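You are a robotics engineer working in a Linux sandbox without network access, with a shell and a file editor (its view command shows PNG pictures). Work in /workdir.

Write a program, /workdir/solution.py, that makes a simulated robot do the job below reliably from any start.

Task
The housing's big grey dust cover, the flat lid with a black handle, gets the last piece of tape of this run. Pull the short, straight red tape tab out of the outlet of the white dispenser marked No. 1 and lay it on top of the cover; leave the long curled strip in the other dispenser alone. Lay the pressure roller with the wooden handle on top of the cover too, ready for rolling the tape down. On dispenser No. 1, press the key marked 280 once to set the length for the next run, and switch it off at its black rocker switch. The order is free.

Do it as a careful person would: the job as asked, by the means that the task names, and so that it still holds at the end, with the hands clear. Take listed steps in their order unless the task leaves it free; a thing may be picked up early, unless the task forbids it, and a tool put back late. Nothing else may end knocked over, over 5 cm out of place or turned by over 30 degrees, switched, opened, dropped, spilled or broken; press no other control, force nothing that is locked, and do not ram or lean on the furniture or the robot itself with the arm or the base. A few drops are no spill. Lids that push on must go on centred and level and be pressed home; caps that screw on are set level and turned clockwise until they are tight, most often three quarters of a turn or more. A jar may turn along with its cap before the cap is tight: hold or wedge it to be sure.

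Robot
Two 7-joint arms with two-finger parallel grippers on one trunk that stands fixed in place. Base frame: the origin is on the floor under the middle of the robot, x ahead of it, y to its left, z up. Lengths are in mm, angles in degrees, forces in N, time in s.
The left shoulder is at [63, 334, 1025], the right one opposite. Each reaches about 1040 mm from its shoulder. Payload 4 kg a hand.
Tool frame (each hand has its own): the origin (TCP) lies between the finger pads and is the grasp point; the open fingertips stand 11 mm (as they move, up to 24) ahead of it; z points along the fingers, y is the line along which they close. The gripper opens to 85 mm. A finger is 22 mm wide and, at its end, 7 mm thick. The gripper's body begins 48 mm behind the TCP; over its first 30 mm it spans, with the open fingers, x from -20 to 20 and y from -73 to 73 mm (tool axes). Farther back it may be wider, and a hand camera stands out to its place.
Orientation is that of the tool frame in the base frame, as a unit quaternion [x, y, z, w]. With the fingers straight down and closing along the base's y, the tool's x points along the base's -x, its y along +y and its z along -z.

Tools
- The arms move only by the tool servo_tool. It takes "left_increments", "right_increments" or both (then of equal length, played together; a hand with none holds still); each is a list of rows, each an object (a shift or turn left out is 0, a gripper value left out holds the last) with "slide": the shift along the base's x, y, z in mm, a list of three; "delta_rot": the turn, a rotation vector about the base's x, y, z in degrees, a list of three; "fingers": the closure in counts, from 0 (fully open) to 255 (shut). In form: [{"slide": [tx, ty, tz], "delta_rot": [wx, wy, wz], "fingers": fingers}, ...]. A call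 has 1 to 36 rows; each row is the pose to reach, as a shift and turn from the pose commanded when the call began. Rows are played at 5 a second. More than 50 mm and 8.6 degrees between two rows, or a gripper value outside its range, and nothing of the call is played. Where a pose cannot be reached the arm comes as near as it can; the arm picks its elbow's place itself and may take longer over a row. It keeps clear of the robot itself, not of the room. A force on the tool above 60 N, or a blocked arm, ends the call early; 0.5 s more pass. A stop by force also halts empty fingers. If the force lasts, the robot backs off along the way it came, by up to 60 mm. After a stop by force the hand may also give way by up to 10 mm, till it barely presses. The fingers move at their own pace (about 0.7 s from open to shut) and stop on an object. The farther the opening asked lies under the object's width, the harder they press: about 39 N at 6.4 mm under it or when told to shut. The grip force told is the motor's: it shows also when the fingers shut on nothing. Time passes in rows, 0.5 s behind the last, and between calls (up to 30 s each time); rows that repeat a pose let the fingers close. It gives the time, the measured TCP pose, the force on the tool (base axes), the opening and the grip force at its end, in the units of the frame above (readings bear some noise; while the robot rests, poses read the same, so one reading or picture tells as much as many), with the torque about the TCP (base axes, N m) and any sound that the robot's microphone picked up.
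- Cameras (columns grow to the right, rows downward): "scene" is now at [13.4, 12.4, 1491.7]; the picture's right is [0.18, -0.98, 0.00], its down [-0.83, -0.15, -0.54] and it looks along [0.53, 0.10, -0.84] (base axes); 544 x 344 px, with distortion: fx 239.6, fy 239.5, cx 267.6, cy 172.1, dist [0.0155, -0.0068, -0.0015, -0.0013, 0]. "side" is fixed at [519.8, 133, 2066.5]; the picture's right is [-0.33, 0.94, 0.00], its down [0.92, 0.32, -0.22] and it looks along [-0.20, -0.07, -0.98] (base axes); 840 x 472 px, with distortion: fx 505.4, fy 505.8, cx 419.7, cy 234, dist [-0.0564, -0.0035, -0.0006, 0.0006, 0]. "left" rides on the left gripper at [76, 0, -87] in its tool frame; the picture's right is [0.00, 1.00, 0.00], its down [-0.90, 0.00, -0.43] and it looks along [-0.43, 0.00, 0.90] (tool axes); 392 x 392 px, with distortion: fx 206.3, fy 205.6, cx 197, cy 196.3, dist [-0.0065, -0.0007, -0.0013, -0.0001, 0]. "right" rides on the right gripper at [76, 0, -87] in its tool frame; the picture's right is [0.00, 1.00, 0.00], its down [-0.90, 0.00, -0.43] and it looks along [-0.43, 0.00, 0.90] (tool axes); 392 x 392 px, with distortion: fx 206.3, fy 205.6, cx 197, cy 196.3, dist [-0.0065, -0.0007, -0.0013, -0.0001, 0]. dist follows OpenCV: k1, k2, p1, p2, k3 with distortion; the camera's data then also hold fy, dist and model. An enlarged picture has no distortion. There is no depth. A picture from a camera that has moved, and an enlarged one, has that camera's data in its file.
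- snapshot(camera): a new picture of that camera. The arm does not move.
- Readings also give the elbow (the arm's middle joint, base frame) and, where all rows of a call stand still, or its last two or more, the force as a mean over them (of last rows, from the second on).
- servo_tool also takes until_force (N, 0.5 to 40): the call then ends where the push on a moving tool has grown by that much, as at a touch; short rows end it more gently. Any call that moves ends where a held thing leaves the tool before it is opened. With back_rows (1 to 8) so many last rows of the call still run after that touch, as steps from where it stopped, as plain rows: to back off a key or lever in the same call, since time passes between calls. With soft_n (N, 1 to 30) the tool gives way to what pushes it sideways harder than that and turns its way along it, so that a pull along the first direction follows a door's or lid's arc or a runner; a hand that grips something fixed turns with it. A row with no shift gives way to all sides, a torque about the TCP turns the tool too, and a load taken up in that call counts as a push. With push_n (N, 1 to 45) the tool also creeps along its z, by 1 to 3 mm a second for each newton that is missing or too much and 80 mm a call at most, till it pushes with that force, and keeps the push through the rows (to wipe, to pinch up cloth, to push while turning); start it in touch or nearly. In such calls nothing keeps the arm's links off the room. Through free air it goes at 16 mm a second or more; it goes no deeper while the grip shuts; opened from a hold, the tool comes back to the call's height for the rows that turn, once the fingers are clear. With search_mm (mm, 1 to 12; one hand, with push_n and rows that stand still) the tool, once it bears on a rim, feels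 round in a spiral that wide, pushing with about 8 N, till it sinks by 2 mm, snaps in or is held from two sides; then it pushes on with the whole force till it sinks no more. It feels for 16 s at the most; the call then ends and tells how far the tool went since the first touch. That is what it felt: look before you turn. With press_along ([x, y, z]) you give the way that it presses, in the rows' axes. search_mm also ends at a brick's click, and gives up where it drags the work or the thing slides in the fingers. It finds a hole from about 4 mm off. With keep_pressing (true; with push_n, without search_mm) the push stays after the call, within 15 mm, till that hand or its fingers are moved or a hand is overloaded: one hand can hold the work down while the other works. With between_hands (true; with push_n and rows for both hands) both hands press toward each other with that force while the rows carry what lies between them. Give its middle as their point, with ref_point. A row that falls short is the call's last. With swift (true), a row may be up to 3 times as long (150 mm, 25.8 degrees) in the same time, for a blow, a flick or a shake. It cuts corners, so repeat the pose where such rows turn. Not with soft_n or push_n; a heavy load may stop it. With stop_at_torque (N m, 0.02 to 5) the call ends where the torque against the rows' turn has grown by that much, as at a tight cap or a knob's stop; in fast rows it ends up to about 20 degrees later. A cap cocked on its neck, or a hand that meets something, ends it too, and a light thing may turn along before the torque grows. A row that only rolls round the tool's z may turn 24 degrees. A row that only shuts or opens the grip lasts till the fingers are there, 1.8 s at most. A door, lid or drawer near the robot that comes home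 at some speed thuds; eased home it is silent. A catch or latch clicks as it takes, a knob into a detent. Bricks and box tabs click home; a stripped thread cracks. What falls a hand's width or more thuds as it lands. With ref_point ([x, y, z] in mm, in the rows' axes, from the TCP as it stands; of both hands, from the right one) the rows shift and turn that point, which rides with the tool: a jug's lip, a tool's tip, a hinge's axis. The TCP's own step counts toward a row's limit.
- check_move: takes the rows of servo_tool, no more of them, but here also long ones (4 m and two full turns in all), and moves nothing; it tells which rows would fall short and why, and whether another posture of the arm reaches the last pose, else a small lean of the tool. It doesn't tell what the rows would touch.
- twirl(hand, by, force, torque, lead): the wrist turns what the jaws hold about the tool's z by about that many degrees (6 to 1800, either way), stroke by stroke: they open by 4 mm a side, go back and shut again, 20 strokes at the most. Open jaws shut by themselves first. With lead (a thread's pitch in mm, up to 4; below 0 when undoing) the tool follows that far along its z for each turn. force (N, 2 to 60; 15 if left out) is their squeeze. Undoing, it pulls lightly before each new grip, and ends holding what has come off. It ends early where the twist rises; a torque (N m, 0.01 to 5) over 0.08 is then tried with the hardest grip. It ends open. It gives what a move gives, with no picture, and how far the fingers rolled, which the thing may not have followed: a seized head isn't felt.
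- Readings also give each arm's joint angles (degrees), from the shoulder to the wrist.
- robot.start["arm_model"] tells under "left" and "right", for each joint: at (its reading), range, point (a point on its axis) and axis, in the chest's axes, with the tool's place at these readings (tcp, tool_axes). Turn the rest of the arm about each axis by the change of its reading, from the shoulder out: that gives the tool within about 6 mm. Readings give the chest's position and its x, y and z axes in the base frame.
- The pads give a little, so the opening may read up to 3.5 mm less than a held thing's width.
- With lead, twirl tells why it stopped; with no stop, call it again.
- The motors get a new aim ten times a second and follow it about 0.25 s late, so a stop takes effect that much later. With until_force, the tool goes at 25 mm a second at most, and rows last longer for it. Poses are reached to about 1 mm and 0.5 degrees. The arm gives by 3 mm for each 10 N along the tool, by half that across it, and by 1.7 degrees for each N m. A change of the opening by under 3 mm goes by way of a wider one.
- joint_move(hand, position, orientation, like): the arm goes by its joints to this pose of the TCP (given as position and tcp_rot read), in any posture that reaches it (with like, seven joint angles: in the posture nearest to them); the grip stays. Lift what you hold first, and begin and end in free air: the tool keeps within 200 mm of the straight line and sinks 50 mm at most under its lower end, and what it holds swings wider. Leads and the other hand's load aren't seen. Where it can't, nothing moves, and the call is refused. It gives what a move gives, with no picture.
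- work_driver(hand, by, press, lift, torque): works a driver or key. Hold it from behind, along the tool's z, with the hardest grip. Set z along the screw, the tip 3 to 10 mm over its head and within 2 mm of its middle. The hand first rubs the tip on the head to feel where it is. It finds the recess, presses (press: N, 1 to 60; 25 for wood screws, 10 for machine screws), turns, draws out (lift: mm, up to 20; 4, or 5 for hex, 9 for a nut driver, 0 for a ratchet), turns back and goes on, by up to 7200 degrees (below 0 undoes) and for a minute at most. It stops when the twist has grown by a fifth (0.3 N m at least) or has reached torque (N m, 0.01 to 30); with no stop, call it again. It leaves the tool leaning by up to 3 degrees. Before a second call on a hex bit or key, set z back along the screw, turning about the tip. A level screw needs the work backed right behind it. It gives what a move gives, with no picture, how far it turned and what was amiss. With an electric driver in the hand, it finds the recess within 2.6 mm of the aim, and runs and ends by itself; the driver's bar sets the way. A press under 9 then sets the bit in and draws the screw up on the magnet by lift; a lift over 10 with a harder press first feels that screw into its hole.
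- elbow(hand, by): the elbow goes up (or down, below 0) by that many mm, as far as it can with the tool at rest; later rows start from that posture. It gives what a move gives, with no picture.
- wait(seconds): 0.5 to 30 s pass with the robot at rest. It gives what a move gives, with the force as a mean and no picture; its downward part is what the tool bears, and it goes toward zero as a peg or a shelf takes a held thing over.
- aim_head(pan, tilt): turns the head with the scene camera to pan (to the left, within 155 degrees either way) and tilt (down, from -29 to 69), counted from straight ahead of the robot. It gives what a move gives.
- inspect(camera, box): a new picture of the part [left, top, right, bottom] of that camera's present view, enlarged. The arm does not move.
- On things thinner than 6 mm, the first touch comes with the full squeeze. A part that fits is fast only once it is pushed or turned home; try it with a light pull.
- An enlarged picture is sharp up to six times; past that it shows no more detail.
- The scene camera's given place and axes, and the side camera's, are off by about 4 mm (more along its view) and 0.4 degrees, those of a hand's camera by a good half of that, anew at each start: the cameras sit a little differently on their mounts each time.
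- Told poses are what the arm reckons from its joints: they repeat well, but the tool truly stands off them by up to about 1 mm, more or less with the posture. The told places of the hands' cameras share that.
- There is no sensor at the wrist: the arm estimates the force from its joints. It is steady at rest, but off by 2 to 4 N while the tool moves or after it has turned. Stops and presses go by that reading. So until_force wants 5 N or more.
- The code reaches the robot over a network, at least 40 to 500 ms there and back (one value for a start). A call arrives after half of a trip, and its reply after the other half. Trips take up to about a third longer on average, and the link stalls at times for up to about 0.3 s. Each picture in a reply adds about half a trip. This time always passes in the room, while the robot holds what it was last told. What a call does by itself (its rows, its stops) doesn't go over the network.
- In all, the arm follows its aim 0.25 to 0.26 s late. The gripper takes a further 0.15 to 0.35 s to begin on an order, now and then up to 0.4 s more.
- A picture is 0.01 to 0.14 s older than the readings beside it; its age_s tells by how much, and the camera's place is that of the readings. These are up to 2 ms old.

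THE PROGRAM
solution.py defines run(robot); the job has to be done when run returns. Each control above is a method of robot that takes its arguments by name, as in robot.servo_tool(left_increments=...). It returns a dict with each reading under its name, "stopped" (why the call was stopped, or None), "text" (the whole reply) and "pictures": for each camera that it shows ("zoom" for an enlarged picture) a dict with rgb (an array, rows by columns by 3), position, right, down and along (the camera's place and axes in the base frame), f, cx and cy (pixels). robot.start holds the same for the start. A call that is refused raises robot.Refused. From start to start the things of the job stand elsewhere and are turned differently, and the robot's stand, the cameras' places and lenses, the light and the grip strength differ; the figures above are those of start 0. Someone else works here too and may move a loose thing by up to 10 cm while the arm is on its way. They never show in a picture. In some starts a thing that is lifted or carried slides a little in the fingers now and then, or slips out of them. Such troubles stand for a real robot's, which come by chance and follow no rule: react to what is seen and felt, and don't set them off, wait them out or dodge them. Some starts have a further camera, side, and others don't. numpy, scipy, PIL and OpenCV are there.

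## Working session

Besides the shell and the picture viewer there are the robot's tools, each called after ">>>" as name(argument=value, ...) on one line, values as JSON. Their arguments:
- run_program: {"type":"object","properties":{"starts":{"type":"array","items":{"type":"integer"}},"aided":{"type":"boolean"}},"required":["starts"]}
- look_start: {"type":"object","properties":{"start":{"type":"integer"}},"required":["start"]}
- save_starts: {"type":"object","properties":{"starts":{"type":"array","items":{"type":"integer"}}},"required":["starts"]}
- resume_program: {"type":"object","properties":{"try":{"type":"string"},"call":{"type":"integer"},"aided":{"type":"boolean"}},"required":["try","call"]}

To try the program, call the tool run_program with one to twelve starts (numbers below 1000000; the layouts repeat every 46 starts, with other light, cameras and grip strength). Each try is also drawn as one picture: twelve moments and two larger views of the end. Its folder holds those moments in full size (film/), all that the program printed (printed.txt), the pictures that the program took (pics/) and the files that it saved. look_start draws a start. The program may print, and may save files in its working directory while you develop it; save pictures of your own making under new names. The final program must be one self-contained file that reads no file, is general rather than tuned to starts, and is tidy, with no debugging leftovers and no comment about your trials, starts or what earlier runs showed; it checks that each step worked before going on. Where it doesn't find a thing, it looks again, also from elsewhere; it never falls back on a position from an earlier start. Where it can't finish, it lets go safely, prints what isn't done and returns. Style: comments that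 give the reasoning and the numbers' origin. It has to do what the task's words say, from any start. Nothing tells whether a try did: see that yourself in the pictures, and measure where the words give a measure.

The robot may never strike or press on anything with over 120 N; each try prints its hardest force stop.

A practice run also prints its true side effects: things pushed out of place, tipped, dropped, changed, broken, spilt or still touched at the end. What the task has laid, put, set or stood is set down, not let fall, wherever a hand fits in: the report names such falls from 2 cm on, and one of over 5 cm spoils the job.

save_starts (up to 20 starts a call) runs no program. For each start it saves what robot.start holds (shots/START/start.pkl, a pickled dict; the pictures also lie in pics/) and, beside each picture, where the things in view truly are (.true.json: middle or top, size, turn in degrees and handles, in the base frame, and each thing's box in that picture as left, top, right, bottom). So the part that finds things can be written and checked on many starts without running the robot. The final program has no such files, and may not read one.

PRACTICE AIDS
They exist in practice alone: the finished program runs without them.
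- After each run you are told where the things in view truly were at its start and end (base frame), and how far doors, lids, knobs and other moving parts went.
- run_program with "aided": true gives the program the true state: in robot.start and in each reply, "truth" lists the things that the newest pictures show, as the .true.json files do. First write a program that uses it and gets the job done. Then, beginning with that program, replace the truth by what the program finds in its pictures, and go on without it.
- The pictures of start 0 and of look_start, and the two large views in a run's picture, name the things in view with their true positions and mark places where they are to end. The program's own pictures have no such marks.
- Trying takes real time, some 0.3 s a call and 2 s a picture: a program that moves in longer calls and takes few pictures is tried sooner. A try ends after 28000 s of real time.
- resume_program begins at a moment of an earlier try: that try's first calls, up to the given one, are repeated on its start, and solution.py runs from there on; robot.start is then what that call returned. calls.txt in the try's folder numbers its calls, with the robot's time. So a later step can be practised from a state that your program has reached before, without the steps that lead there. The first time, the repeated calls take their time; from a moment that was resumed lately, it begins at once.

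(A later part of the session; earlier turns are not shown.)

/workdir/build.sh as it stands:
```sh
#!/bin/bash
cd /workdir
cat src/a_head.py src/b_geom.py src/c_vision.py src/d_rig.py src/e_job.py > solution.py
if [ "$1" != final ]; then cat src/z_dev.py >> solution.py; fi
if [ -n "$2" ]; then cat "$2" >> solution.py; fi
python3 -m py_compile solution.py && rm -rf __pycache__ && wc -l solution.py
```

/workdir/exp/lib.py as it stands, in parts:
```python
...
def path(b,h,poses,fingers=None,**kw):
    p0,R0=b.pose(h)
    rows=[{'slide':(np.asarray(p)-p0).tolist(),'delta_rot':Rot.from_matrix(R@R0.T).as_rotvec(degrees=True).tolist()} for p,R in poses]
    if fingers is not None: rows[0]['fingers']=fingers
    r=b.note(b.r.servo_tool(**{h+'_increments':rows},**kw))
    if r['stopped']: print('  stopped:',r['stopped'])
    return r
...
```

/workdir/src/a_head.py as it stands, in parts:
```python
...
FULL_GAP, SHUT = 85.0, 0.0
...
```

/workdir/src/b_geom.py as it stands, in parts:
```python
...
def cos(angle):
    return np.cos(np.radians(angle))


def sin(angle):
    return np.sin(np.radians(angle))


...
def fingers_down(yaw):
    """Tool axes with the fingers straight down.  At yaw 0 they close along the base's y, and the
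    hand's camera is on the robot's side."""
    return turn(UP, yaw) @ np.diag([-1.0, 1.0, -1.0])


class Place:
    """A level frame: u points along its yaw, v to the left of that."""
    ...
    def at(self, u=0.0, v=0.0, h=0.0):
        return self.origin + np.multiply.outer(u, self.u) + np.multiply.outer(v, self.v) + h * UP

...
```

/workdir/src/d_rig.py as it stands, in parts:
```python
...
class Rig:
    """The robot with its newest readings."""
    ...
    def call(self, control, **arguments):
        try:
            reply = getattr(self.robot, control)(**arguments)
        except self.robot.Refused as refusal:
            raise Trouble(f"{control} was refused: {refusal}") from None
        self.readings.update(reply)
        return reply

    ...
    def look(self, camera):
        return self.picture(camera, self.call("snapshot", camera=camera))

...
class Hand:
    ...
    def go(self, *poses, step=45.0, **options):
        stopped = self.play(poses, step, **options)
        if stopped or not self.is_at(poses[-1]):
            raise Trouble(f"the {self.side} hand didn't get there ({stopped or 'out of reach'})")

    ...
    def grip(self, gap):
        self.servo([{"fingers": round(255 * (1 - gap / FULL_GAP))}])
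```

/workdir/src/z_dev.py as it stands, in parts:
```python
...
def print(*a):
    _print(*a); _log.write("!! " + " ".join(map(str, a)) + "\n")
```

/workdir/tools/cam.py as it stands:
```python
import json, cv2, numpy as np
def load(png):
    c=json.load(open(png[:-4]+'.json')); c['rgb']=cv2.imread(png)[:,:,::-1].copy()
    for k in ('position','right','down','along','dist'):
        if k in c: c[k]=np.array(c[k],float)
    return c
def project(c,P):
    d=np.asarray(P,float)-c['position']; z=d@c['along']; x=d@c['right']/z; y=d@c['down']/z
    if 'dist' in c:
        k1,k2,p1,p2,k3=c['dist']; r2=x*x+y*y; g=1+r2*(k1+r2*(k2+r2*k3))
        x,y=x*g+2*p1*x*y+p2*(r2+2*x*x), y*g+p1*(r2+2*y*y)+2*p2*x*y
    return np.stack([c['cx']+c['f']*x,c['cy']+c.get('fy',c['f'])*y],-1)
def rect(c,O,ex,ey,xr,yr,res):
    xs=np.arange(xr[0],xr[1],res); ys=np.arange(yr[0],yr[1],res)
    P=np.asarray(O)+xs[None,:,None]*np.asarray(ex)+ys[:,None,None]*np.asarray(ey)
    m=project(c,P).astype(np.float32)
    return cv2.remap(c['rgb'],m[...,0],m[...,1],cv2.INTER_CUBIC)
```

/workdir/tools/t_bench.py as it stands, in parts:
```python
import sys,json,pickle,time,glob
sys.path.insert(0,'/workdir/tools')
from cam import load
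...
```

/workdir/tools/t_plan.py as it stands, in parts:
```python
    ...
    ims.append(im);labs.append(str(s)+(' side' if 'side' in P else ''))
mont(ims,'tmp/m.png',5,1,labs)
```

View /workdir/runs/020_start19/film.png

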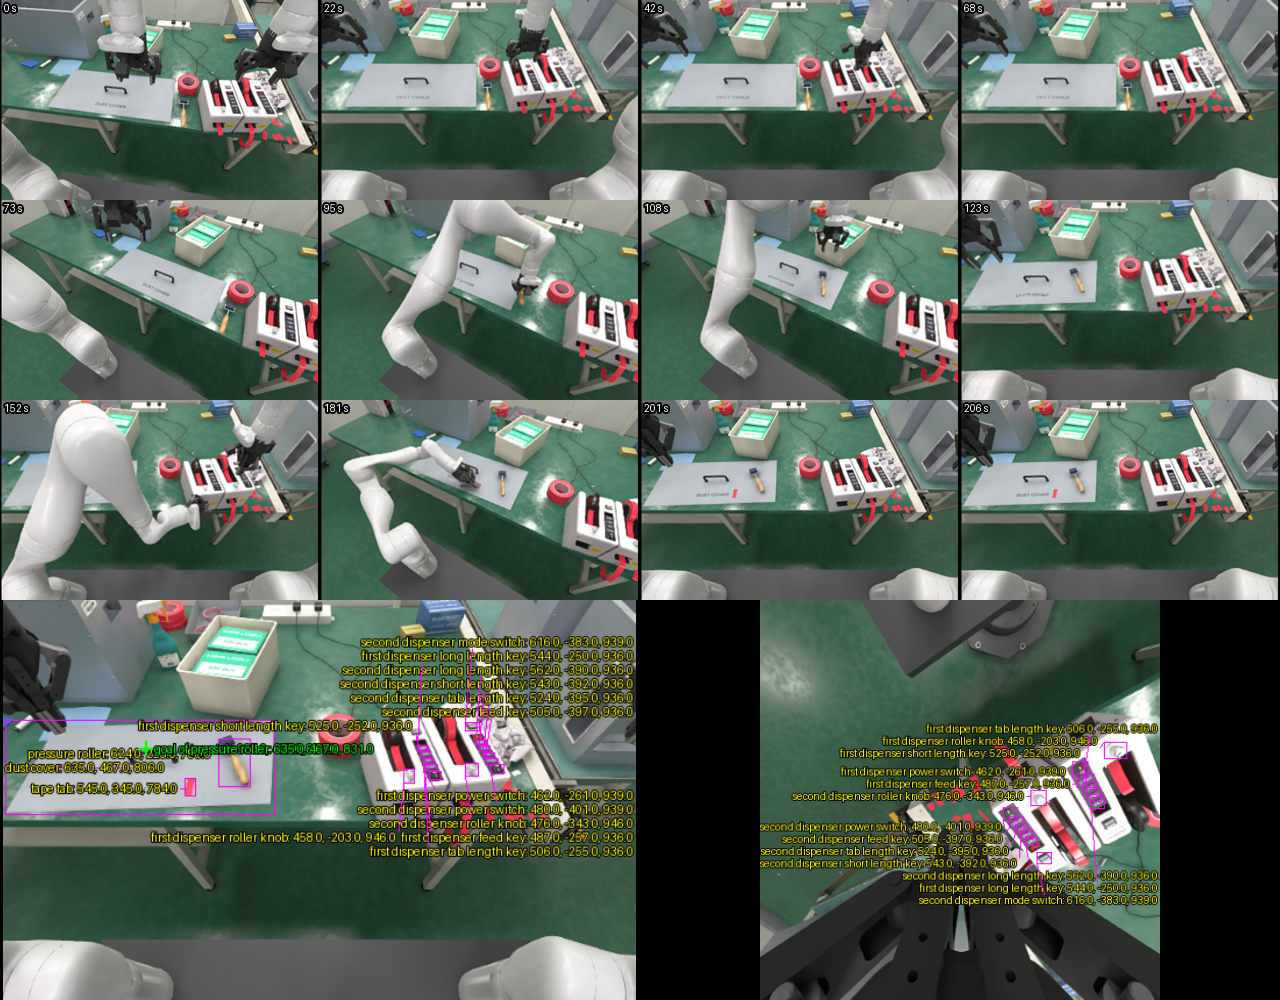

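```bash
cd /workdir && grep -n "" runs/020_start19/calls.txt | sed -n '56,72p' | cut -c1-150; ls runs/020_start19/pics/*left.png runs/020_start17/pics/*left.png | head -8; python3 - <<'EOF'
import sys,glob; sys.path.insert(0,'tools')
from cam import *
fs=sorted(glob.glob('runs/020_start19/pics/*left.png'))[1:3]+sorted(glob.glob('runs/020_start17/pics/*left.png'))[2:4]
out=[]
for f,(o,yaw) in zip(fs,[((490.7,-56,792),2)]*2+[((511.7,-60,792),-179),((508,-93,792),166)]):
    c=load(f); a=np.radians(yaw); ex=np.array([np.cos(a),np.sin(a),0]); ey=np.array([ex[1],-ex[0],0])
    im=rect(c,o,ex,ey,(-70,150),(-50,50),1/3).copy()
    for u in range(-60,150,20): cv2.line(im,(3*(u+70),0),(3*(u+70),14),(255,255,0),1); cv2.putText(im,str(u),(3*(u+70)+2,24),0,0.4,(255,255,0))
    out.append(im)
cv2.imwrite('tmp/m.png',np.vstack([np.hstack(out[:2]),np.hstack(out[2:])])[:,:,::-1])
EOF
```

```text
56:56 88.9 s servo_tool
57:57 90.3 s servo_tool
58:58 92.5 s servo_tool
59:59 95.4 s servo_tool
60:60 96.6 s aim_head
61:61 96.7 s snapshot
62:62 99.0 s servo_tool
63:63 100.1 s aim_head
64:64 100.2 s snapshot
65:65 104.0 s servo_tool
66:66 105.2 s servo_tool
67:67 107.8 s servo_tool
68:68 110.5 s joint_move
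69:69 111.9 s aim_head
70:70 112.1 s snapshot
71:71 113.4 s aim_head
72:72 113.6 s snapshot
runs/020_start17/pics/000_left.png
runs/020_start17/pics/060_left.png
runs/020_start17/pics/065_left.png
runs/020_start17/pics/076_left.png
runs/020_start17/pics/089_left.png
runs/020_start17/pics/101_left.png
runs/020_start17/pics/164_left.png
runs/020_start17/pics/176_left.png
```

View /workdir/tmp/m.png

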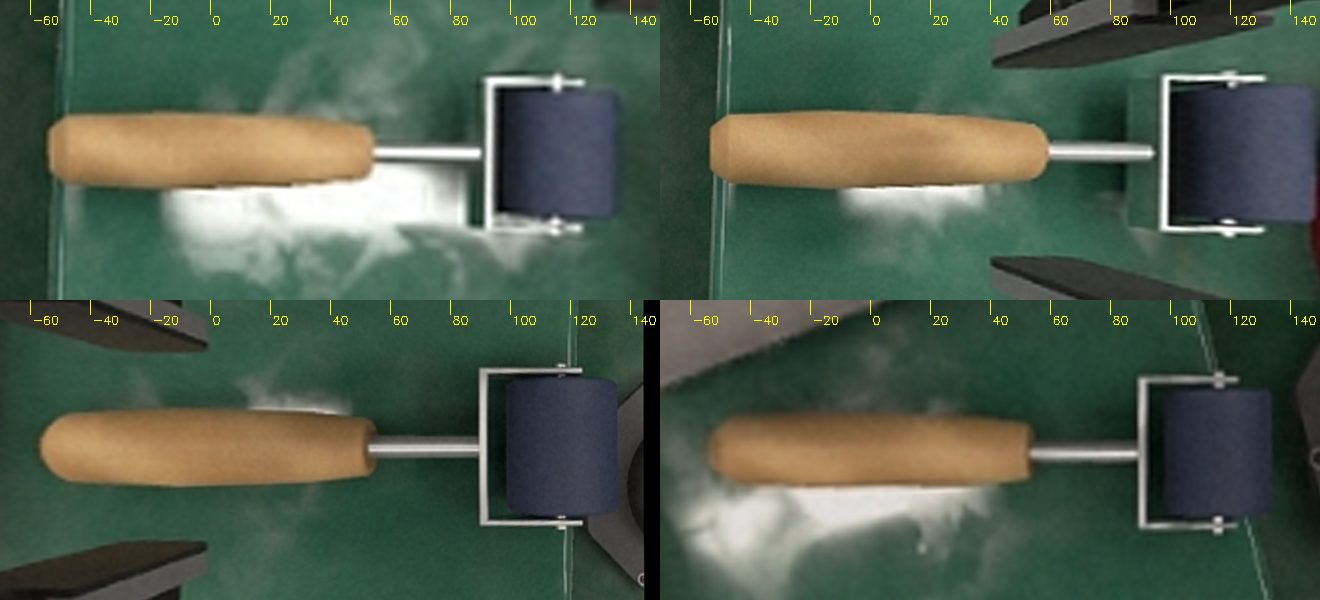

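```bash
cd /workdir && cat > exp/base.py <<'EOF'
def setup(robot):
    rig=Rig.__new__(Rig); rig.robot=robot; rig.readings=dict(robot.start)
    class H(Hand):
        def __init__(s,rig,side,rest,yaw,j): s.rig=rig; s.side=side; s.eye_error=np.zeros(3); s.eye=np.array([76,0,-87.]); s.rest,s.rest_joints=(np.array(rest,float),fingers_down(yaw)),j
    rig.left,rig.right=H(rig,'left',(330, 330, 1220), 30, [0, 0, 0, 75, 0, 105, 145]),H(rig,'right',(330, -420, 1200), -30, [-15, 0, 0, 75, 0, 105, 165])
    return rig
def truth(rig,name):
    return next((t for t in rig.readings.get('truth',[]) if t['name']==name),None)
EOF
cat exp/base.py > exp/e12.py; cat >> exp/e12.py <<'EOF'
def run(robot):
    rig=setup(robot); hand=rig.left
    def show(tag):
        rig.look('left')
        r,w=truth(rig,'pressure roller'),truth(rig,'pressure roller wheel')
        print(tag,r and (r['centre'],r['size']),w and w['centre'],hand.position,hand.gap,rig.readings['left_grip_force'],rig.readings['left_contact_force'],rig.readings['left_wrist_torque'])
    R=Place((490.7,-56.3,792.3),1.9); show('start')
    for u,light in ((18,20.5),(38,18),(46,15),(62,3),(74,3)):
        pose=lambda h:(R.at(u,0,16+h),fingers_down(R.yaw))
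        hand.go(pose(30),pose(0),step=8); hand.grip(SHUT); show(f'u={u} shut'); g=hand.gap
        hand.go(pose(28),step=4); show('  lifted'); rig.call('wait',seconds=2); show('  later')
        hand.grip(g-0.7); show('  light')
        hand.go(pose(0.5),step=4); hand.grip(44); hand.go(pose(30),step=8)
EOF
./build.sh final exp/e12.py
```

```text
1000 solution.py
```

>>> resume_program(try="runs/020_start19", call=55, aided=true)

```text
start 19: the program ran to its end; ended at 164 s after 61 calls; force stops 0; side effects: none; picture: runs/021_start19/film.png
truly, at the start (base frame, mm): tape tab middle [411.0, -209.0, 859.0], its own corners [[380.0, -203.0, 856.0], [383.0, -223.0, 856.0], [442.0, -215.0, 860.0], [439.0, -195.0, 860.0]], 100% lying open; dust cover middle [620.0, 350.0, 806.0], turned -90.0 degrees; pressure roller middle [521.0, -52.0, 793.0], turned 2.0 degrees; first dispenser short length key middle [525.0, -252.0, 936.0], slid to -0.0 (shut 0.0, open 2.0); first dispenser power switch middle [462.0, -261.0, 939.0], turned to 7.0 degrees (shut -7.0, open 7.0); first dispenser roller knob middle [458.0, -203.0, 946.0], turned to 70.0 degrees (shut -70.0, open 70.0); first dispenser feed key middle [487.0, -257.0, 936.0], slid to -0.0 (shut 0.0, open 2.0); first dispenser tab length key middle [506.0, -255.0, 936.0], slid to -0.0 (shut 0.0, open 2.0); second dispenser roller knob middle [476.0, -343.0, 946.0], turned to 70.0 degrees (shut -70.0, open 70.0); first dispenser long length key middle [544.0, -250.0, 936.0], slid to -0.0 (shut 0.0, open 2.0); second dispenser power switch middle [480.0, -401.0, 939.0], turned to 7.0 degrees (shut -7.0, open 7.0); first dispenser mode switch middle [598.0, -243.0, 939.0], turned to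 -7.0 degrees (shut -7.0, open 7.0); second dispenser feed key middle [505.0, -397.0, 936.0], slid to -0.0 (shut 0.0, open 2.0); second dispenser tab length key middle [524.0, -395.0, 936.0], slid to -0.0 (shut 0.0, open 2.0); second dispenser short length key middle [543.0, -392.0, 936.0], slid to -0.0 (shut 0.0, open 2.0); second dispenser long length key middle [562.0, -390.0, 936.0], slid to -0.0 (shut 0.0, open 2.0)
truly, at the end (base frame, mm): tape tab middle [411.0, -209.0, 859.0], its own corners [[380.0, -203.0, 856.0], [383.0, -223.0, 856.0], [442.0, -215.0, 860.0], [439.0, -195.0, 860.0]], 100% lying open; dust cover middle [620.0, 350.0, 806.0], turned -90.0 degrees; pressure roller middle [553.0, -54.0, 793.0], turned 3.0 degrees; first dispenser short length key middle [525.0, -252.0, 936.0], slid to -0.0 (shut 0.0, open 2.0); first dispenser power switch middle [462.0, -261.0, 939.0], turned to -7.0 degrees (shut -7.0, open 7.0); pressure roller wheel middle [633.0, -50.0, 797.0], turned to 157.0 degrees (shut 0.0, open 360.0); tape roll middle [715.0, -67.0, 830.0], turned -10.0 degrees; tape roll middle [716.0, -69.0, 810.0], turned -50.0 degrees; tape roll middle [715.0, -71.0, 790.0], turned -90.0 degrees; first dispenser reel hub middle [615.0, -188.0, 910.0], turned to 0.0 degrees (shut 0.0, open 360.0); first tape dispenser middle [533.0, -209.0, 857.0], turned -82.0 degrees; first dispenser roller knob middle [458.0, -203.0, 946.0], turned to 70.0 degrees (shut -70.0, open 70.0); first dispenser mode switch middle [598.0, -242.0, 939.0], turned to -7.0 degrees (shut -7.0, open 7.0); first dispenser long length key middle [544.0, -250.0, 936.0], slid to -0.0 (shut 0.0, open 2.0); first dispenser tab length key middle [506.0, -255.0, 936.0], slid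 to -0.0 (shut 0.0, open 2.0); first dispenser feed key middle [487.0, -257.0, 936.0], slid to -0.0 (shut 0.0, open 2.0)
truly, parts that move: first dispenser short length key slides from 0 (shut) to 2 (open) mm: -0 at the start, -0 to -0 on the way, -0 at the end; first dispenser power switch turns from -7 (shut) to 7 (open) degrees: 7 at the start, -7 to 7 on the way, -7 at the end; first dispenser roller knob turns from -70 (shut) to 70 (open) degrees: 70 at the start, 70 to 70 on the way, 70 at the end; first dispenser feed key slides from 0 (shut) to 2 (open) mm: -0 at the start, -0 to -0 on the way, -0 at the end; first dispenser tab length key slides from 0 (shut) to 2 (open) mm: -0 at the start, -0 to -0 on the way, -0 at the end; second dispenser roller knob turns from -70 (shut) to 70 (open) degrees: 70 at the start, 70 to 70 on the way, 70 at the end; first dispenser long length key slides from 0 (shut) to 2 (open) mm: -0 at the start, -0 to -0 on the way, -0 at the end; second dispenser power switch turns from -7 (shut) to 7 (open) degrees: 7 at the start, 7 to 7 on the way, 7 at the end
3 -56.2 835.4] 22.8 19.9 [0.2, -1.9, -2.1] [0.27, -0.12, -0.01]
  light ([528.0, -55.0, 793.0], [172.0, 49.0, 26.0]) [608.0, -52.0, 797.0] [509.3 -55.9 835.8] 21.7 0.0 [0.0, -1.4, -1.3] [0.21, -0.05, 0.06]
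u=38 shut ([527.0, -55.0, 793.0], [172.0, 49.0, 26.0]) [607.0, -52.0, 797.0] [528.1 -55.5 807.6] 21.7 19.5 [-0.2, -1.1, -0.5] [0.05, 0.01, -0.1]
  lifted ([527.0, -55.0, 821.0], [172.0, 49.0, 26.0]) [607.0, -52.0, 820.0] [528.4 -54.9 836.7] 21.3 19.9 [1.2, -0.1, -2.8] [-0.23, 0.13, -0.09]
  later ([527.0, -55.0, 821.0], [172.0, 49.0, 26.0]) [607.0, -52.0, 819.0] [528.5 -54.3 836.3] 21.3 19.9 [0.7, 0.1, -2.3] [-0.08, 0.04, -0.22]
  light ([535.0, -54.0, 793.0], [172.0, 49.0, 26.0]) [615.0, -51.0, 797.0] [528.5 -54.7 837.1] 20.7 0.0 [0.6, -0.4, -2.0] [-0.05, 0.17, 0.01]
u=46 shut ([535.0, -54.0, 793.0], [172.0, 49.0, 26.0]) [615.0, -51.0, 797.0] [536.6 -54.2 808. ] 21.3 19.7 [1.0, -0.5, -1.8] [0.02, 0.09, 0.08]
  lifted ([535.0, -55.0, 822.0], [172.0, 49.0, 26.0]) [615.0, -51.0, 826.0] [537.  -54.5 836.9] 21.3 20.0 [1.1, -1.6, -3.3] [0.24, 0.13, -0.08]
  later ([535.0, -55.0, 822.0], [172.0, 49.0, 26.0]) [615.0, -51.0, 826.0] [537.  -54.9 836.7] 21.3 20.1 [1.3, -1.7, -3.5] [0.06, 0.18, 0.13]
  light ([542.0, -55.0, 793.0], [172.0, 49.0, 26.0]) [622.0, -51.0, 797.0] [537.  -55.  836.6] 20.3 0.0 [1.3, -1.2, -1.8] [0.12, 0.03, 0.14]
u=62 shut ([542.0, -55.0, 793.0], [172.0, 49.0, 26.0]) [622.0, -51.0, 797.0] [552.8 -54.5 808.2] 20.3 20.0 [0.1, -0.3, 0.1] [0.09, -0.09, 0.0]
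  lifted ([542.0, -55.0, 822.0], [172.0, 49.0, 26.0]) [622.0, -51.0, 825.0] [553.3 -53.9 836.3] 20.3 20.0 [0.0, -0.1, -3.2] [0.02, -0.04, 0.05]
  later ([542.0, -55.0, 821.0], [172.0, 49.0, 26.0]) [622.0, -51.0, 825.0] [553.3 -53.8 835.9] 20.3 20.0 [0.2, -0.4, -3.0] [0.07, -0.03, 0.16]
  light ([548.0, -54.0, 793.0], [172.0, 49.0, 26.0]) [628.0, -51.0, 797.0] [552.5 -53.8 836.4] 19.2 0.0 [-0.1, -1.1, -1.7] [0.08, -0.08, -0.03]
u=74 shut ([548.0, -54.0, 793.0], [172.0, 49.0, 26.0]) [628.0, -51.0, 797.0] [564.4 -53.5 807.7] 19.6 20.7 [0.7, -2.0, -0.1] [0.32, 0.13, 0.18]
  lifted ([548.0, -55.0, 822.0], [172.0, 49.0, 26.0]) [628.0, -51.0, 827.0] [564.3 -54.2 836.6] 19.6 19.7 [0.9, -0.4, -2.3] [0.08, -0.07, 0.04]
  later ([548.0, -55.0, 822.0], [172.0, 49.0, 26.0]) [628.0, -51.0, 826.0] [564.2 -54.  836.1] 19.6 20.1 [0.9, -0.1, -2.3] [-0.1, -0.04, -0.04]
  light ([554.0, -54.0, 793.0], [172.0, 49.0, 26.0]) [634.0, -50.0, 797.0] [564.4 -54.1 836.3] 18.8 0.1 [1.6, -0.4, -1.2] [-0.21, 0.27, 0.02]
```

```bash
cd /workdir && python3 - <<'EOF'
import json,glob
T={}
for f in glob.glob('shots/[0-9]*/pics/*.true.json'):
    if not f.startswith('shots/3/'): continue
    for t in json.load(open(f))['things']: T[t['name']]=t
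for n,t in T.items():
    if 'key' not in n and 'switch' not in n: print(n,t.get('centre'),t.get('size'),t.get('yaw'))
EOF
python3 - <<'EOF'
import sys,glob; sys.path.insert(0,'/workdir/tools')
from cam import *
fs=sorted(glob.glob('/workdir/runs/020_start17/pics/*right.png'))[1:3]
out=[]
for f in fs:
    c=load(f); a=np.radians(7.6); ex=np.array([np.cos(a),np.sin(a),0]); ey=np.array([ex[1],-ex[0],0])
    im=rect(c,(461,-254.5,934),ex,ey,(-110,190),(-170,60),1/2).copy()
    for u in range(-100,190,20): cv2.line(im,(2*(u+110),0),(2*(u+110),10),(255,255,0),1); cv2.putText(im,str(u),(2*(u+110)-8,22),0,0.33,(255,255,0))
    for v in range(-160,60,10): cv2.line(im,(0,2*(v+170)),(12,2*(v+170)),(255,255,0),1); cv2.putText(im,str(-v),(14,2*(v+170)+3),0,0.33,(255,255,0))
    out.append(im)
cv2.imwrite('/workdir/tmp/m.png',np.hstack(out)[:,:,::-1])
EOF
```

```text
tape tab [361.0, -259.0, 859.0] None None
dust cover [525.0, 367.0, 806.0] [680.0, 320.0, 50.0] 85.0
pressure roller [482.0, -105.0, 793.0] [172.0, 49.0, 26.0] 0.0
first dispenser roller knob [408.0, -253.0, 946.0] None None
second dispenser roller knob [426.0, -393.0, 946.0] None None
first dispenser reel hub [565.0, -238.0, 910.0] None None
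first tape dispenser [483.0, -259.0, 857.0] [137.0, 229.0, 154.0] -82.0
```

View /workdir/tmp/m.png

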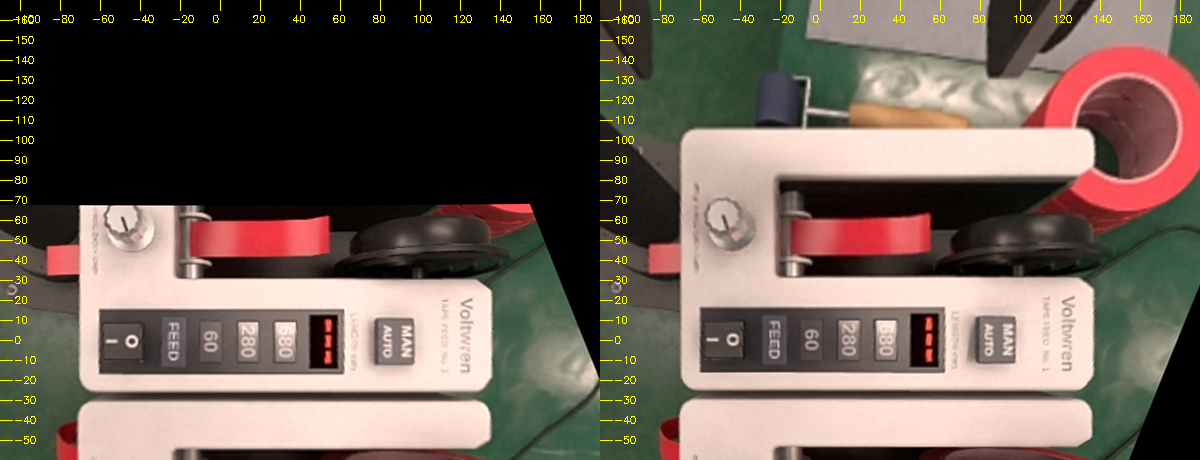

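```bash
cd /workdir && ls && cat build.sh && wc -l src/* && cat src/a_head.py src/b_geom.py
```

```text
build.sh
exp
pics
runs
shots
solution.py
src
start0
tmp
tools
#!/bin/bash
cd /workdir
cat src/a_head.py src/b_geom.py src/c_vision.py src/d_rig.py src/e_job.py > solution.py
if [ "$1" != final ]; then cat src/z_dev.py >> solution.py; fi
if [ -n "$2" ]; then cat "$2" >> solution.py; fi
python3 -m py_compile solution.py && rm -rf __pycache__ && wc -l solution.py
   54 src/a_head.py
   58 src/b_geom.py
  285 src/c_vision.py
  153 src/d_rig.py
  429 src/e_job.py
   48 src/z_dev.py
 1027 total
"""Set and switch off tape dispenser No. 1, and lay its tape tab and the roller on the dust cover.

The right hand works the dispenser's controls and lends its camera; the left hand carries the
roller and the tab.  Everything is found by flattening a picture onto the level plane in which the
thing lies, where it has its true size and shape.  Lengths are in mm, angles in degrees.
"""
from itertools import permutations

import cv2
import numpy as np
from scipy.spatial.transform import Rotation

UP = np.array([0.0, 0.0, 1.0])

# ---- The robot, from its data sheet and its arm model.
SHOULDER = {"left": (63.0, 334.0, 1025.0), "right": (63.0, -334.0, 1025.0)}
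WRIST = 310.0         # the wrist's centre lies this far behind the TCP
TIP = 24.0            # the shut fingertips lie this far ahead of it
PAD_CORNER = np.array([-9.7, 0.0, 22.7])  # just inside the shut pads' corner away from the camera
FULL_GAP, SHUT = 85.0, 0.0
GUARD = 12.0          # N: ends a move near things; three times the error of the force reading

# ---- The things, as measured on them.  The bench's height only seeds the first search: the
# height that the hands work with is seen and then felt on the dispenser.
USUAL_BENCH = 780.0
DECK = 154.0          # the dispenser's top above the bench

# On the dispenser, u runs from the outlet to the back and v to the left, both from the middle of
# the dark key panel; heights count from the deck.
PANEL = (126.0, 33.0)
BARE_UV = (0.0, 97.0)                # a strip of the deck with no control near it
LENGTHS, LENGTH_KEYS_U = ("60", "280", "680"), (-5.5, 13.5, 32.5)
KEY_TOP, KEY_TRAVEL, KEY_FIGURES = 3.5, 1.5, 7.0
ROCKER_OFF_U, ROCKER_TOP = -43.5, 10.0   # the half marked O
DISPLAY_U = 52.0
NUMBER_UV, NUMBER_FIGURES = (115.5, -15.5), 3.3  # the digit of "TAPE FEED No. 1"
OUTLET_V, SHELF_H = 58.0, -74.0      # the black shelf in the outlet, on which the tab sticks
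SHELF_U, CUTTER_U = -88.0, -64.0     # the shelf's front edge, and the tab's inner end
TAB = (60.0, 20.0)

COVER = (680.0, 320.0)               # on the cover, u is the short way and v the long way
COVER_THICK = 3.0
GRIP = (140.0, 48.0)                 # the length and the height of the cover's handle

# On the roller, u runs from the middle of the wooden handle to the wheel.
HANDLE = (96.0, 24.0)
WHEEL_U = 110.0
ROLLER_U = (-48.0, 124.0)


class Trouble(Exception):
    """A step can't go on as planned."""


# ------------------------------------------------------------------------------------ geometry

def unit(vector):
    return np.asarray(vector, float) / np.linalg.norm(vector)


def cos(angle):
    return np.cos(np.radians(angle))


def sin(angle):
    return np.sin(np.radians(angle))


def wrap(angle, period=360.0):
    return (angle + period / 2) % period - period / 2


def turn(axis, angle):
    return Rotation.from_rotvec(unit(axis) * angle, degrees=True).as_matrix()


def turn_between(start, end):
    return Rotation.from_matrix(end @ start.T).as_rotvec(degrees=True)


def fingers_down(yaw):
    """Tool axes with the fingers straight down.  At yaw 0 they close along the base's y, and the
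    hand's camera is on the robot's side."""
    return turn(UP, yaw) @ np.diag([-1.0, 1.0, -1.0])


class Place:
    """A level frame: u points along its yaw, v to the left of that."""

    def __init__(self, origin, yaw):
        self.origin = np.array(origin, float)
        self.yaw = wrap(yaw)
        self.u = np.array([cos(yaw), sin(yaw), 0.0])
        self.v = np.cross(UP, self.u)

    def at(self, u=0.0, v=0.0, h=0.0):
        return self.origin + np.multiply.outer(u, self.u) + np.multiply.outer(v, self.v) + h * UP

    def shifted(self, u=0.0, v=0.0, h=0.0, yaw=0.0):
        return Place(self.at(u, v, h), self.yaw + yaw)

    def at_height(self, z):
        return self.shifted(h=z - self.origin[2])

    def local(self, points):
        return (np.asarray(points) - self.origin) @ np.column_stack([self.u, self.v, UP])

    def near(self, other, distance, angle):
        return (np.linalg.norm((self.origin - other.origin)[:2]) < distance
                and abs(wrap(self.yaw - other.yaw)) < angle)
```

```bash
cd /workdir && cat src/c_vision.py
```

```text
# -------------------------------------------------------------------------------------- seeing

def project(picture, points):
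    """Pixels of base-frame points; those behind the camera land far outside the picture."""
    ray = np.asarray(points, float) - picture["position"]
    depth = np.maximum(ray @ picture["along"], 1e-3)
    x, y = ray @ picture["right"] / depth, ray @ picture["down"] / depth
    if picture.get("dist") is not None:
        k1, k2, p1, p2, k3 = picture["dist"]
        r2 = np.minimum(x * x + y * y, 3.0)  # the polynomial folds back far outside the lens's view
        gain = 1 + r2 * (k1 + r2 * (k2 + r2 * k3))
        x, y = (x * gain + 2 * p1 * x * y + p2 * (r2 + 2 * x * x),
                y * gain + p1 * (r2 + 2 * y * y) + 2 * p2 * x * y)
    pixels = np.stack([picture["cx"] + picture["f"] * x,
                       picture["cy"] + picture.get("fy", picture["f"]) * y], axis=-1)
    return np.clip(pixels, -1e4, 1e4)


def grid(us, vs, step):
    return np.meshgrid(np.arange(us[0], us[1] + step / 2, step),
                       np.arange(vs[0], vs[1] + step / 2, step), indexing="ij")


def flatten(picture, image, place, u, v):
    """The image (one value a pixel of the picture) at the points u, v of the place; 0 off it."""
    pixels = project(picture, place.at(u, v)).astype(np.float32)
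    return cv2.remap(image.astype(np.float32), pixels[..., 0], pixels[..., 1], cv2.INTER_LINEAR)


def tints(picture):
    """Red against green and green against blue as log ratios, which shade leaves alone, and the
    brightest channel.  A camera's colour cast shifts the ratios by up to about 0.1."""
    rgb = cv2.GaussianBlur(picture["rgb"].astype(np.float32), (0, 0), 0.6) + 4
    red, green, blue = np.log(rgb).transpose(2, 0, 1)
    return red - green, green - blue, rgb.max(axis=2)


def whiteness(picture):
    return picture["rgb"].min(axis=2)


def red_mask(picture):
    """The tape reads about 1.2 in red against green, and 0.3 where a lamp gleams in it; in the
    wood, green stands well above blue, in the tape it doesn't."""
    red_green, green_blue, bright = tints(picture)
    return (red_green > 0.22) & (green_blue < 0.1) & (bright > 60)


def blobs(picture, mask, place, reach, step):
    """The mask's patches within reach of the place, each as (place, length, width)."""
    u, v = grid((-reach, reach), (-reach, reach), step)
    plan = (flatten(picture, mask, place, u, v) > 0.5).astype(np.uint8)
    plan = cv2.morphologyEx(plan, cv2.MORPH_OPEN, np.ones((3, 3), np.uint8))
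    count, labels, stats, _ = cv2.connectedComponentsWithStats(plan)
    found = []
    for label in range(1, count):
        if stats[label, cv2.CC_STAT_AREA] * step ** 2 < 80:
            continue
        points = np.column_stack([u[labels == label], v[labels == label]])
        axes = np.linalg.eigh(np.cov(points.T))[1][:, ::-1]
        low, high = np.percentile(points @ axes, [0.5, 99.5], axis=0)
        middle = axes @ (low + high) / 2
        yaw = np.degrees(np.arctan2(axes[1, 0], axes[0, 0]))
        found.append((place.shifted(*middle, yaw=yaw), *(high - low + step)))
    return found


def correlate(plan, pattern, floor):
    """Normalised correlation; the floor on the plan's spread keeps blank areas from scoring."""
    pattern = (pattern - pattern.mean()).astype(np.float32)
    even = np.full(pattern.shape, 1 / pattern.size, np.float32)
    mean = cv2.matchTemplate(plan, even, cv2.TM_CCORR)
    spread = np.maximum(cv2.matchTemplate(plan * plan, even, cv2.TM_CCORR) - mean * mean, 0)
    scale = pattern.size * pattern.std() * np.sqrt(spread + floor ** 2)
    return cv2.matchTemplate(plan, pattern, cv2.TM_CCORR) / scale


def match(picture, image, pattern, centre, reach, step, yaws, floor):
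    """Slide a pattern (a function with its extent) over the plane, at each yaw.  Gives the two
    best (score, place) of every yaw, best first."""
    draw, us, vs = pattern
    drawn = draw(*grid(us, vs, step))
    u, v = grid((us[0] - reach, us[1] + reach), (vs[0] - reach, vs[1] + reach), step)
    found = []
    for yaw in yaws:
        place = Place(centre, yaw)
        scores = correlate(flatten(picture, image, place, u, v), drawn, floor)
        for _ in range(2):
            _, score, _, (column, row) = cv2.minMaxLoc(scores)
            found.append((score, place.shifted(row * step - reach, column * step - reach)))
            cv2.circle(scores, (column, row), int(60 / step), -1.0, -1)
    return sorted(found, key=lambda item: -item[0])


def draw_deck(u, v):
    """The deck's front part: white, but for the key panel and the 50 mm slot of the tape."""
    panel = (abs(u) < PANEL[0] / 2) & (abs(v) < PANEL[1] / 2)
    slot = (u > -24) & (abs(v - OUTLET_V) < 25)
    return 1.0 - (panel | slot)


def draw_panel(u, v):
    return 1.0 - ((abs(u) < PANEL[0] / 2) & (abs(v) < PANEL[1] / 2))


def draw_cover(u, v):
    return 1.0 * ((abs(u) < COVER[1] / 2) & (abs(v) < COVER[0] / 2))


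DECK_PATTERN = (draw_deck, (-72.0, 72.0), (-24.0, 108.0))
PANEL_PATTERN = (draw_panel, (-70.5, 70.5), (-24.0, 24.0))  # with a rim of deck round it
COVER_PATTERN = (draw_cover, (-192.0, 192.0), (-372.0, 372.0))  # with a rim of bench round it


def find_dispensers(picture, deck_z):
    """Rough places of the dispensers within the arms' reach, the clearest first."""
    image, found = whiteness(picture), []
    for score, rough in match(picture, image, DECK_PATTERN, (450, 0, deck_z), 800, 4.0,
                              range(0, 360, 8), 20):
        if score > 0.45 and not any(rough.near(other, 90, 361) for _, other in found):
            found.append(match(picture, image, DECK_PATTERN, rough.origin, 12, 2.0,
                               rough.yaw + np.arange(-8, 9, 2), 20)[0])
    return [place for score, place in sorted(found, key=lambda item: -item[0]) if score > 0.65]


def edge_line(picture, image, place, distance, half_length):
    """The dark-to-white edge that lies about the distance along the place's u, as (offset, slope)
    of u over v.  Raises where too little of it shows."""
    window = 4 + 0.06 * distance  # for an error in the place, and one in the scale
    u, v = grid((distance - window, distance + window), (-half_length, half_length), 0.25)
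    profiles = cv2.GaussianBlur(flatten(picture, image, place, u, v), (0, 0), 1.5)
    rise = np.gradient(profiles, axis=0)
    peak = u[np.argmax(rise, axis=0), 0]
    weight = np.maximum(rise, 0) ** 2 * (abs(u - peak) < 1.5) + 1e-9
    edge, along = (u * weight).sum(axis=0) / weight.sum(axis=0), v[0]
    slope, offset = 0.0, np.median(edge)
    for slack in (2.0, 1.0, 0.5):
        good = (np.ptp(profiles, axis=0) > 50) & (abs(edge - offset - slope * along) < slack)
        if good.mean() < 0.4:
            raise Trouble("the key panel isn't where it was expected")
        slope, offset = np.polyfit(along[good], edge[good], 1)
    return offset, slope


def fit_panel(picture, place, height_known):
    """Fit the panel's four edges, from a guess that is good to 3 mm.  Unless the deck's height is
    known, it follows from the panel's apparent length."""
    image, (length, width) = whiteness(picture), PANEL
    for _ in range(3):
        (back, _), (left, slope_l), (front, _), (right, slope_r) = (
            edge_line(picture, image, place.shifted(yaw=90 * k), across / 2, along / 2 - 3)
            for k, (across, along) in enumerate([(length, width), (width, length)] * 2))
        place = place.shifted((back - front) / 2, (left - right) / 2,
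                              yaw=-np.degrees(slope_l + slope_r) / 2)
        if not height_known:
            eye = picture["position"]
            place = Place(eye + (place.origin - eye) * length / (back + front), place.yaw)
    return place


# The machine's figures on a coarse raster.
GLYPHS = {
    "0": ".####. ##..## ##..## ##..## ##..## ##..## ##..## ##..## .####.",
    "1": "..##.. ####.. ..##.. ..##.. ..##.. ..##.. ..##.. ..##.. ######",
    "2": ".####. ##..## ....## ....## ...##. ..##.. .##... ##.... ######",
    "6": ".####. ##..## ##.... #####. ##..## ##..## ##..## ##..## .####.",
    "8": ".####. ##..## ##..## ##..## .####. ##..## ##..## ##..## .####.",
}


def read(picture, ink, place, height, choices):
    """How well each choice matches the figures of that height within 2 mm of the place.  The ink
    image is high on the figures.  Only fine detail counts, as a lamp may gleam on the keys."""
    def detail(image):
        return image - cv2.GaussianBlur(image, (0, 0), 7)

    cell, step = 3, height / 27
    scores = {}
    for text in choices:
        rows = [".".join(GLYPHS[sign].split()[row] for sign in text) for row in range(9)]
        drawn = np.kron([[float(dot == "#") for dot in row] for row in rows], np.ones((cell, cell)))
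        margin = 3 + (max(map(len, choices)) - len(text)) * 7 * cell // 2
        drawn = cv2.GaussianBlur(np.pad(drawn, ((3, 3), (margin, margin))), (0, 0), 1.5)
        half_u, half_v = np.array(drawn.shape) * step / 2 + 2.0
        plan = flatten(picture, ink, place, *grid((-half_u, half_u), (-half_v, half_v), step))
        scores[text] = float(correlate(detail(plan[::-1, ::-1].copy()), detail(drawn), 2).max())
    return scores


def find_key(picture, dispenser, text):
    """The u of the length key with that text, or None if the keys can't be told apart."""
    fits = [read(picture, whiteness(picture), dispenser.shifted(u, 0, KEY_TOP), KEY_FIGURES, LENGTHS)
            for u in LENGTH_KEYS_U]
    totals = sorted((sum(fit[length] for fit, length in zip(fits, order)), order)
                    for order in permutations(LENGTHS))
    (second, _), (first, order) = totals[-2:]
    return LENGTH_KEYS_U[order.index(text)] if first > max(1.5, second + 0.12) else None


def display_is_lit(picture, dispenser):
    """Even its three dashes cover a fifth of the display with bright red."""
    glow = picture["rgb"][..., 0].astype(float) - picture["rgb"][..., 2]
    u, v = grid((-6, 6), (-12, 12), 0.5)
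    return np.mean(flatten(picture, glow, dispenser.shifted(DISPLAY_U), u, v) > 60) > 0.04


def find_cover(picture, top_z):
    """The cover is the one plain grey rectangle of its size on the green bench, with a black
    handle in its middle.  Pixels that an arm hides count neither way."""
    red_green, green_blue, bright = tints(picture)
    green = (green_blue - red_green) / 2  # about 0 on the cover, 0.3 on the bench
    grey = (abs(green) < 0.07) & (abs(red_green + green_blue) < 0.3) & (bright > 100)
    image = np.where(picture["hidden"], 0.0, np.where(grey, 1.0, -1.0))
    _, place = match(picture, image, COVER_PATTERN, (500, 100, top_z), 720, 12.0,
                     range(-90, 90, 4), 0.5)[0]
    _, place = match(picture, image, COVER_PATTERN, place.origin, 24, 3.0,
                     place.yaw + np.arange(-4, 4.1, 0.5), 0.5)[0]
    u, v = grid(*COVER_PATTERN[1:], 3.0)
    plan, inside = flatten(picture, image, place, u, v), draw_cover(u, v) > 0
    sheet, rim = plan[inside & (abs(plan) > 0.5)], plan[~inside & (abs(plan) > 0.5)]
    if sheet.size < inside.sum() / 4 or np.mean(sheet > 0) < 0.8 or np.sum(rim > 0) > 0.45 * rim.size:
        return None
    grip = place.shifted(h=GRIP[1] / 2), *grid((-40, 40), (-GRIP[0] / 2, GRIP[0] / 2), 3.0)
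    shade = flatten(picture, bright, *grip)
    if flatten(picture, ~picture["hidden"], *grip).all() and np.mean(shade < 0.7 * np.median(shade)) < 0.02:
        return None
    return Place(place.origin, wrap(place.yaw, 180))


def bench_shows(picture, cover):
    """Whether green shows where the cover lay, as it does once that has moved by some 25 mm.  With
    an arm in the way this is surer than a new fit, which a gleam on the bench can draw aside."""
    red_green, green_blue, _ = tints(picture)
    u, v = grid(*((12 - side / 2, side / 2 - 12) for side in COVER[::-1]), 3.0)
    green = (red_green < -0.15) & (green_blue > 0.03) & ~picture["hidden"]
    return flatten(picture, green, cover, u, v).mean() > 0.01


def find_handles(picture, around, reach, step):
    """Wooden patches of the size of the roller's handle, near a place at the height of its axis."""
    red_green, green_blue, bright = tints(picture)
    # The wood reads about 0.18 and 0.33; the yellow labels read over 1 in green against blue.
    wood = ((red_green > 0.04) & (red_green < 0.45) & (green_blue > 0.16) & (green_blue < 0.75)
            & (bright > 70))
    return [place.shifted(yaw=end) for place, length, width in blobs(picture, wood, around, reach, step)
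            if abs(length - HANDLE[0]) < 22 and abs(width - HANDLE[1]) < 11 for end in (0, 180)]


def find_roller(picture, around, reach, step):
    """The roller is the handle that has the dark blue wheel in line with it."""
    red_green, green_blue, bright = tints(picture)
    blue = (green_blue < -0.08) & (red_green < 0.08) & (bright < 170)
    u, v = grid((WHEEL_U - 14, WHEEL_U + 14), (-14, 14), 2.0)
    share, place = max(((flatten(picture, blue, place, u, v).mean(), place)
                        for place in find_handles(picture, around, reach, step)),
                       key=lambda item: item[0], default=(0, None))
    return place if share > 0.25 else None


def find_tab_tip(picture, dispenser):
    """Where the tab ends that stands out of the outlet, as a place at the shelf's height, or None.
    It has to be short and straight: red all the way from the shelf, and none beyond its tip."""
    outlet = dispenser.shifted(0, OUTLET_V, SHELF_H)
    u, v = grid((SHELF_U - TAB[0], SHELF_U), (-TAB[1], TAB[1]), 0.5)
    red = flatten(picture, red_mask(picture), outlet, u, v) > 0.5
    across = red.sum(axis=1) * 0.5 > 0.6 * TAB[1]
    if across.all() or not across[-20:].all():
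        return None
    tip = np.flatnonzero(~across)[-1] + 1
    return outlet.shifted(u[tip, 0], np.mean(v[tip:][red[tip:]]))


def find_laid_tab(picture, cover):
    """A red patch of the tab's size that lies wholly on the cover."""
    for place, length, width in blobs(picture, red_mask(picture), cover, COVER[0] / 2, 1.0):
        if (abs(length - TAB[0]) < 15 and abs(width - TAB[1]) < 8
                and on_cover(cover, place.at(np.array([-length, length]) / 2))):
            return place
    return None


def on_cover(cover, points):
    return bool(np.all(abs(cover.local(points)[:, :2]) < (COVER[1] / 2, COVER[0] / 2)))
```

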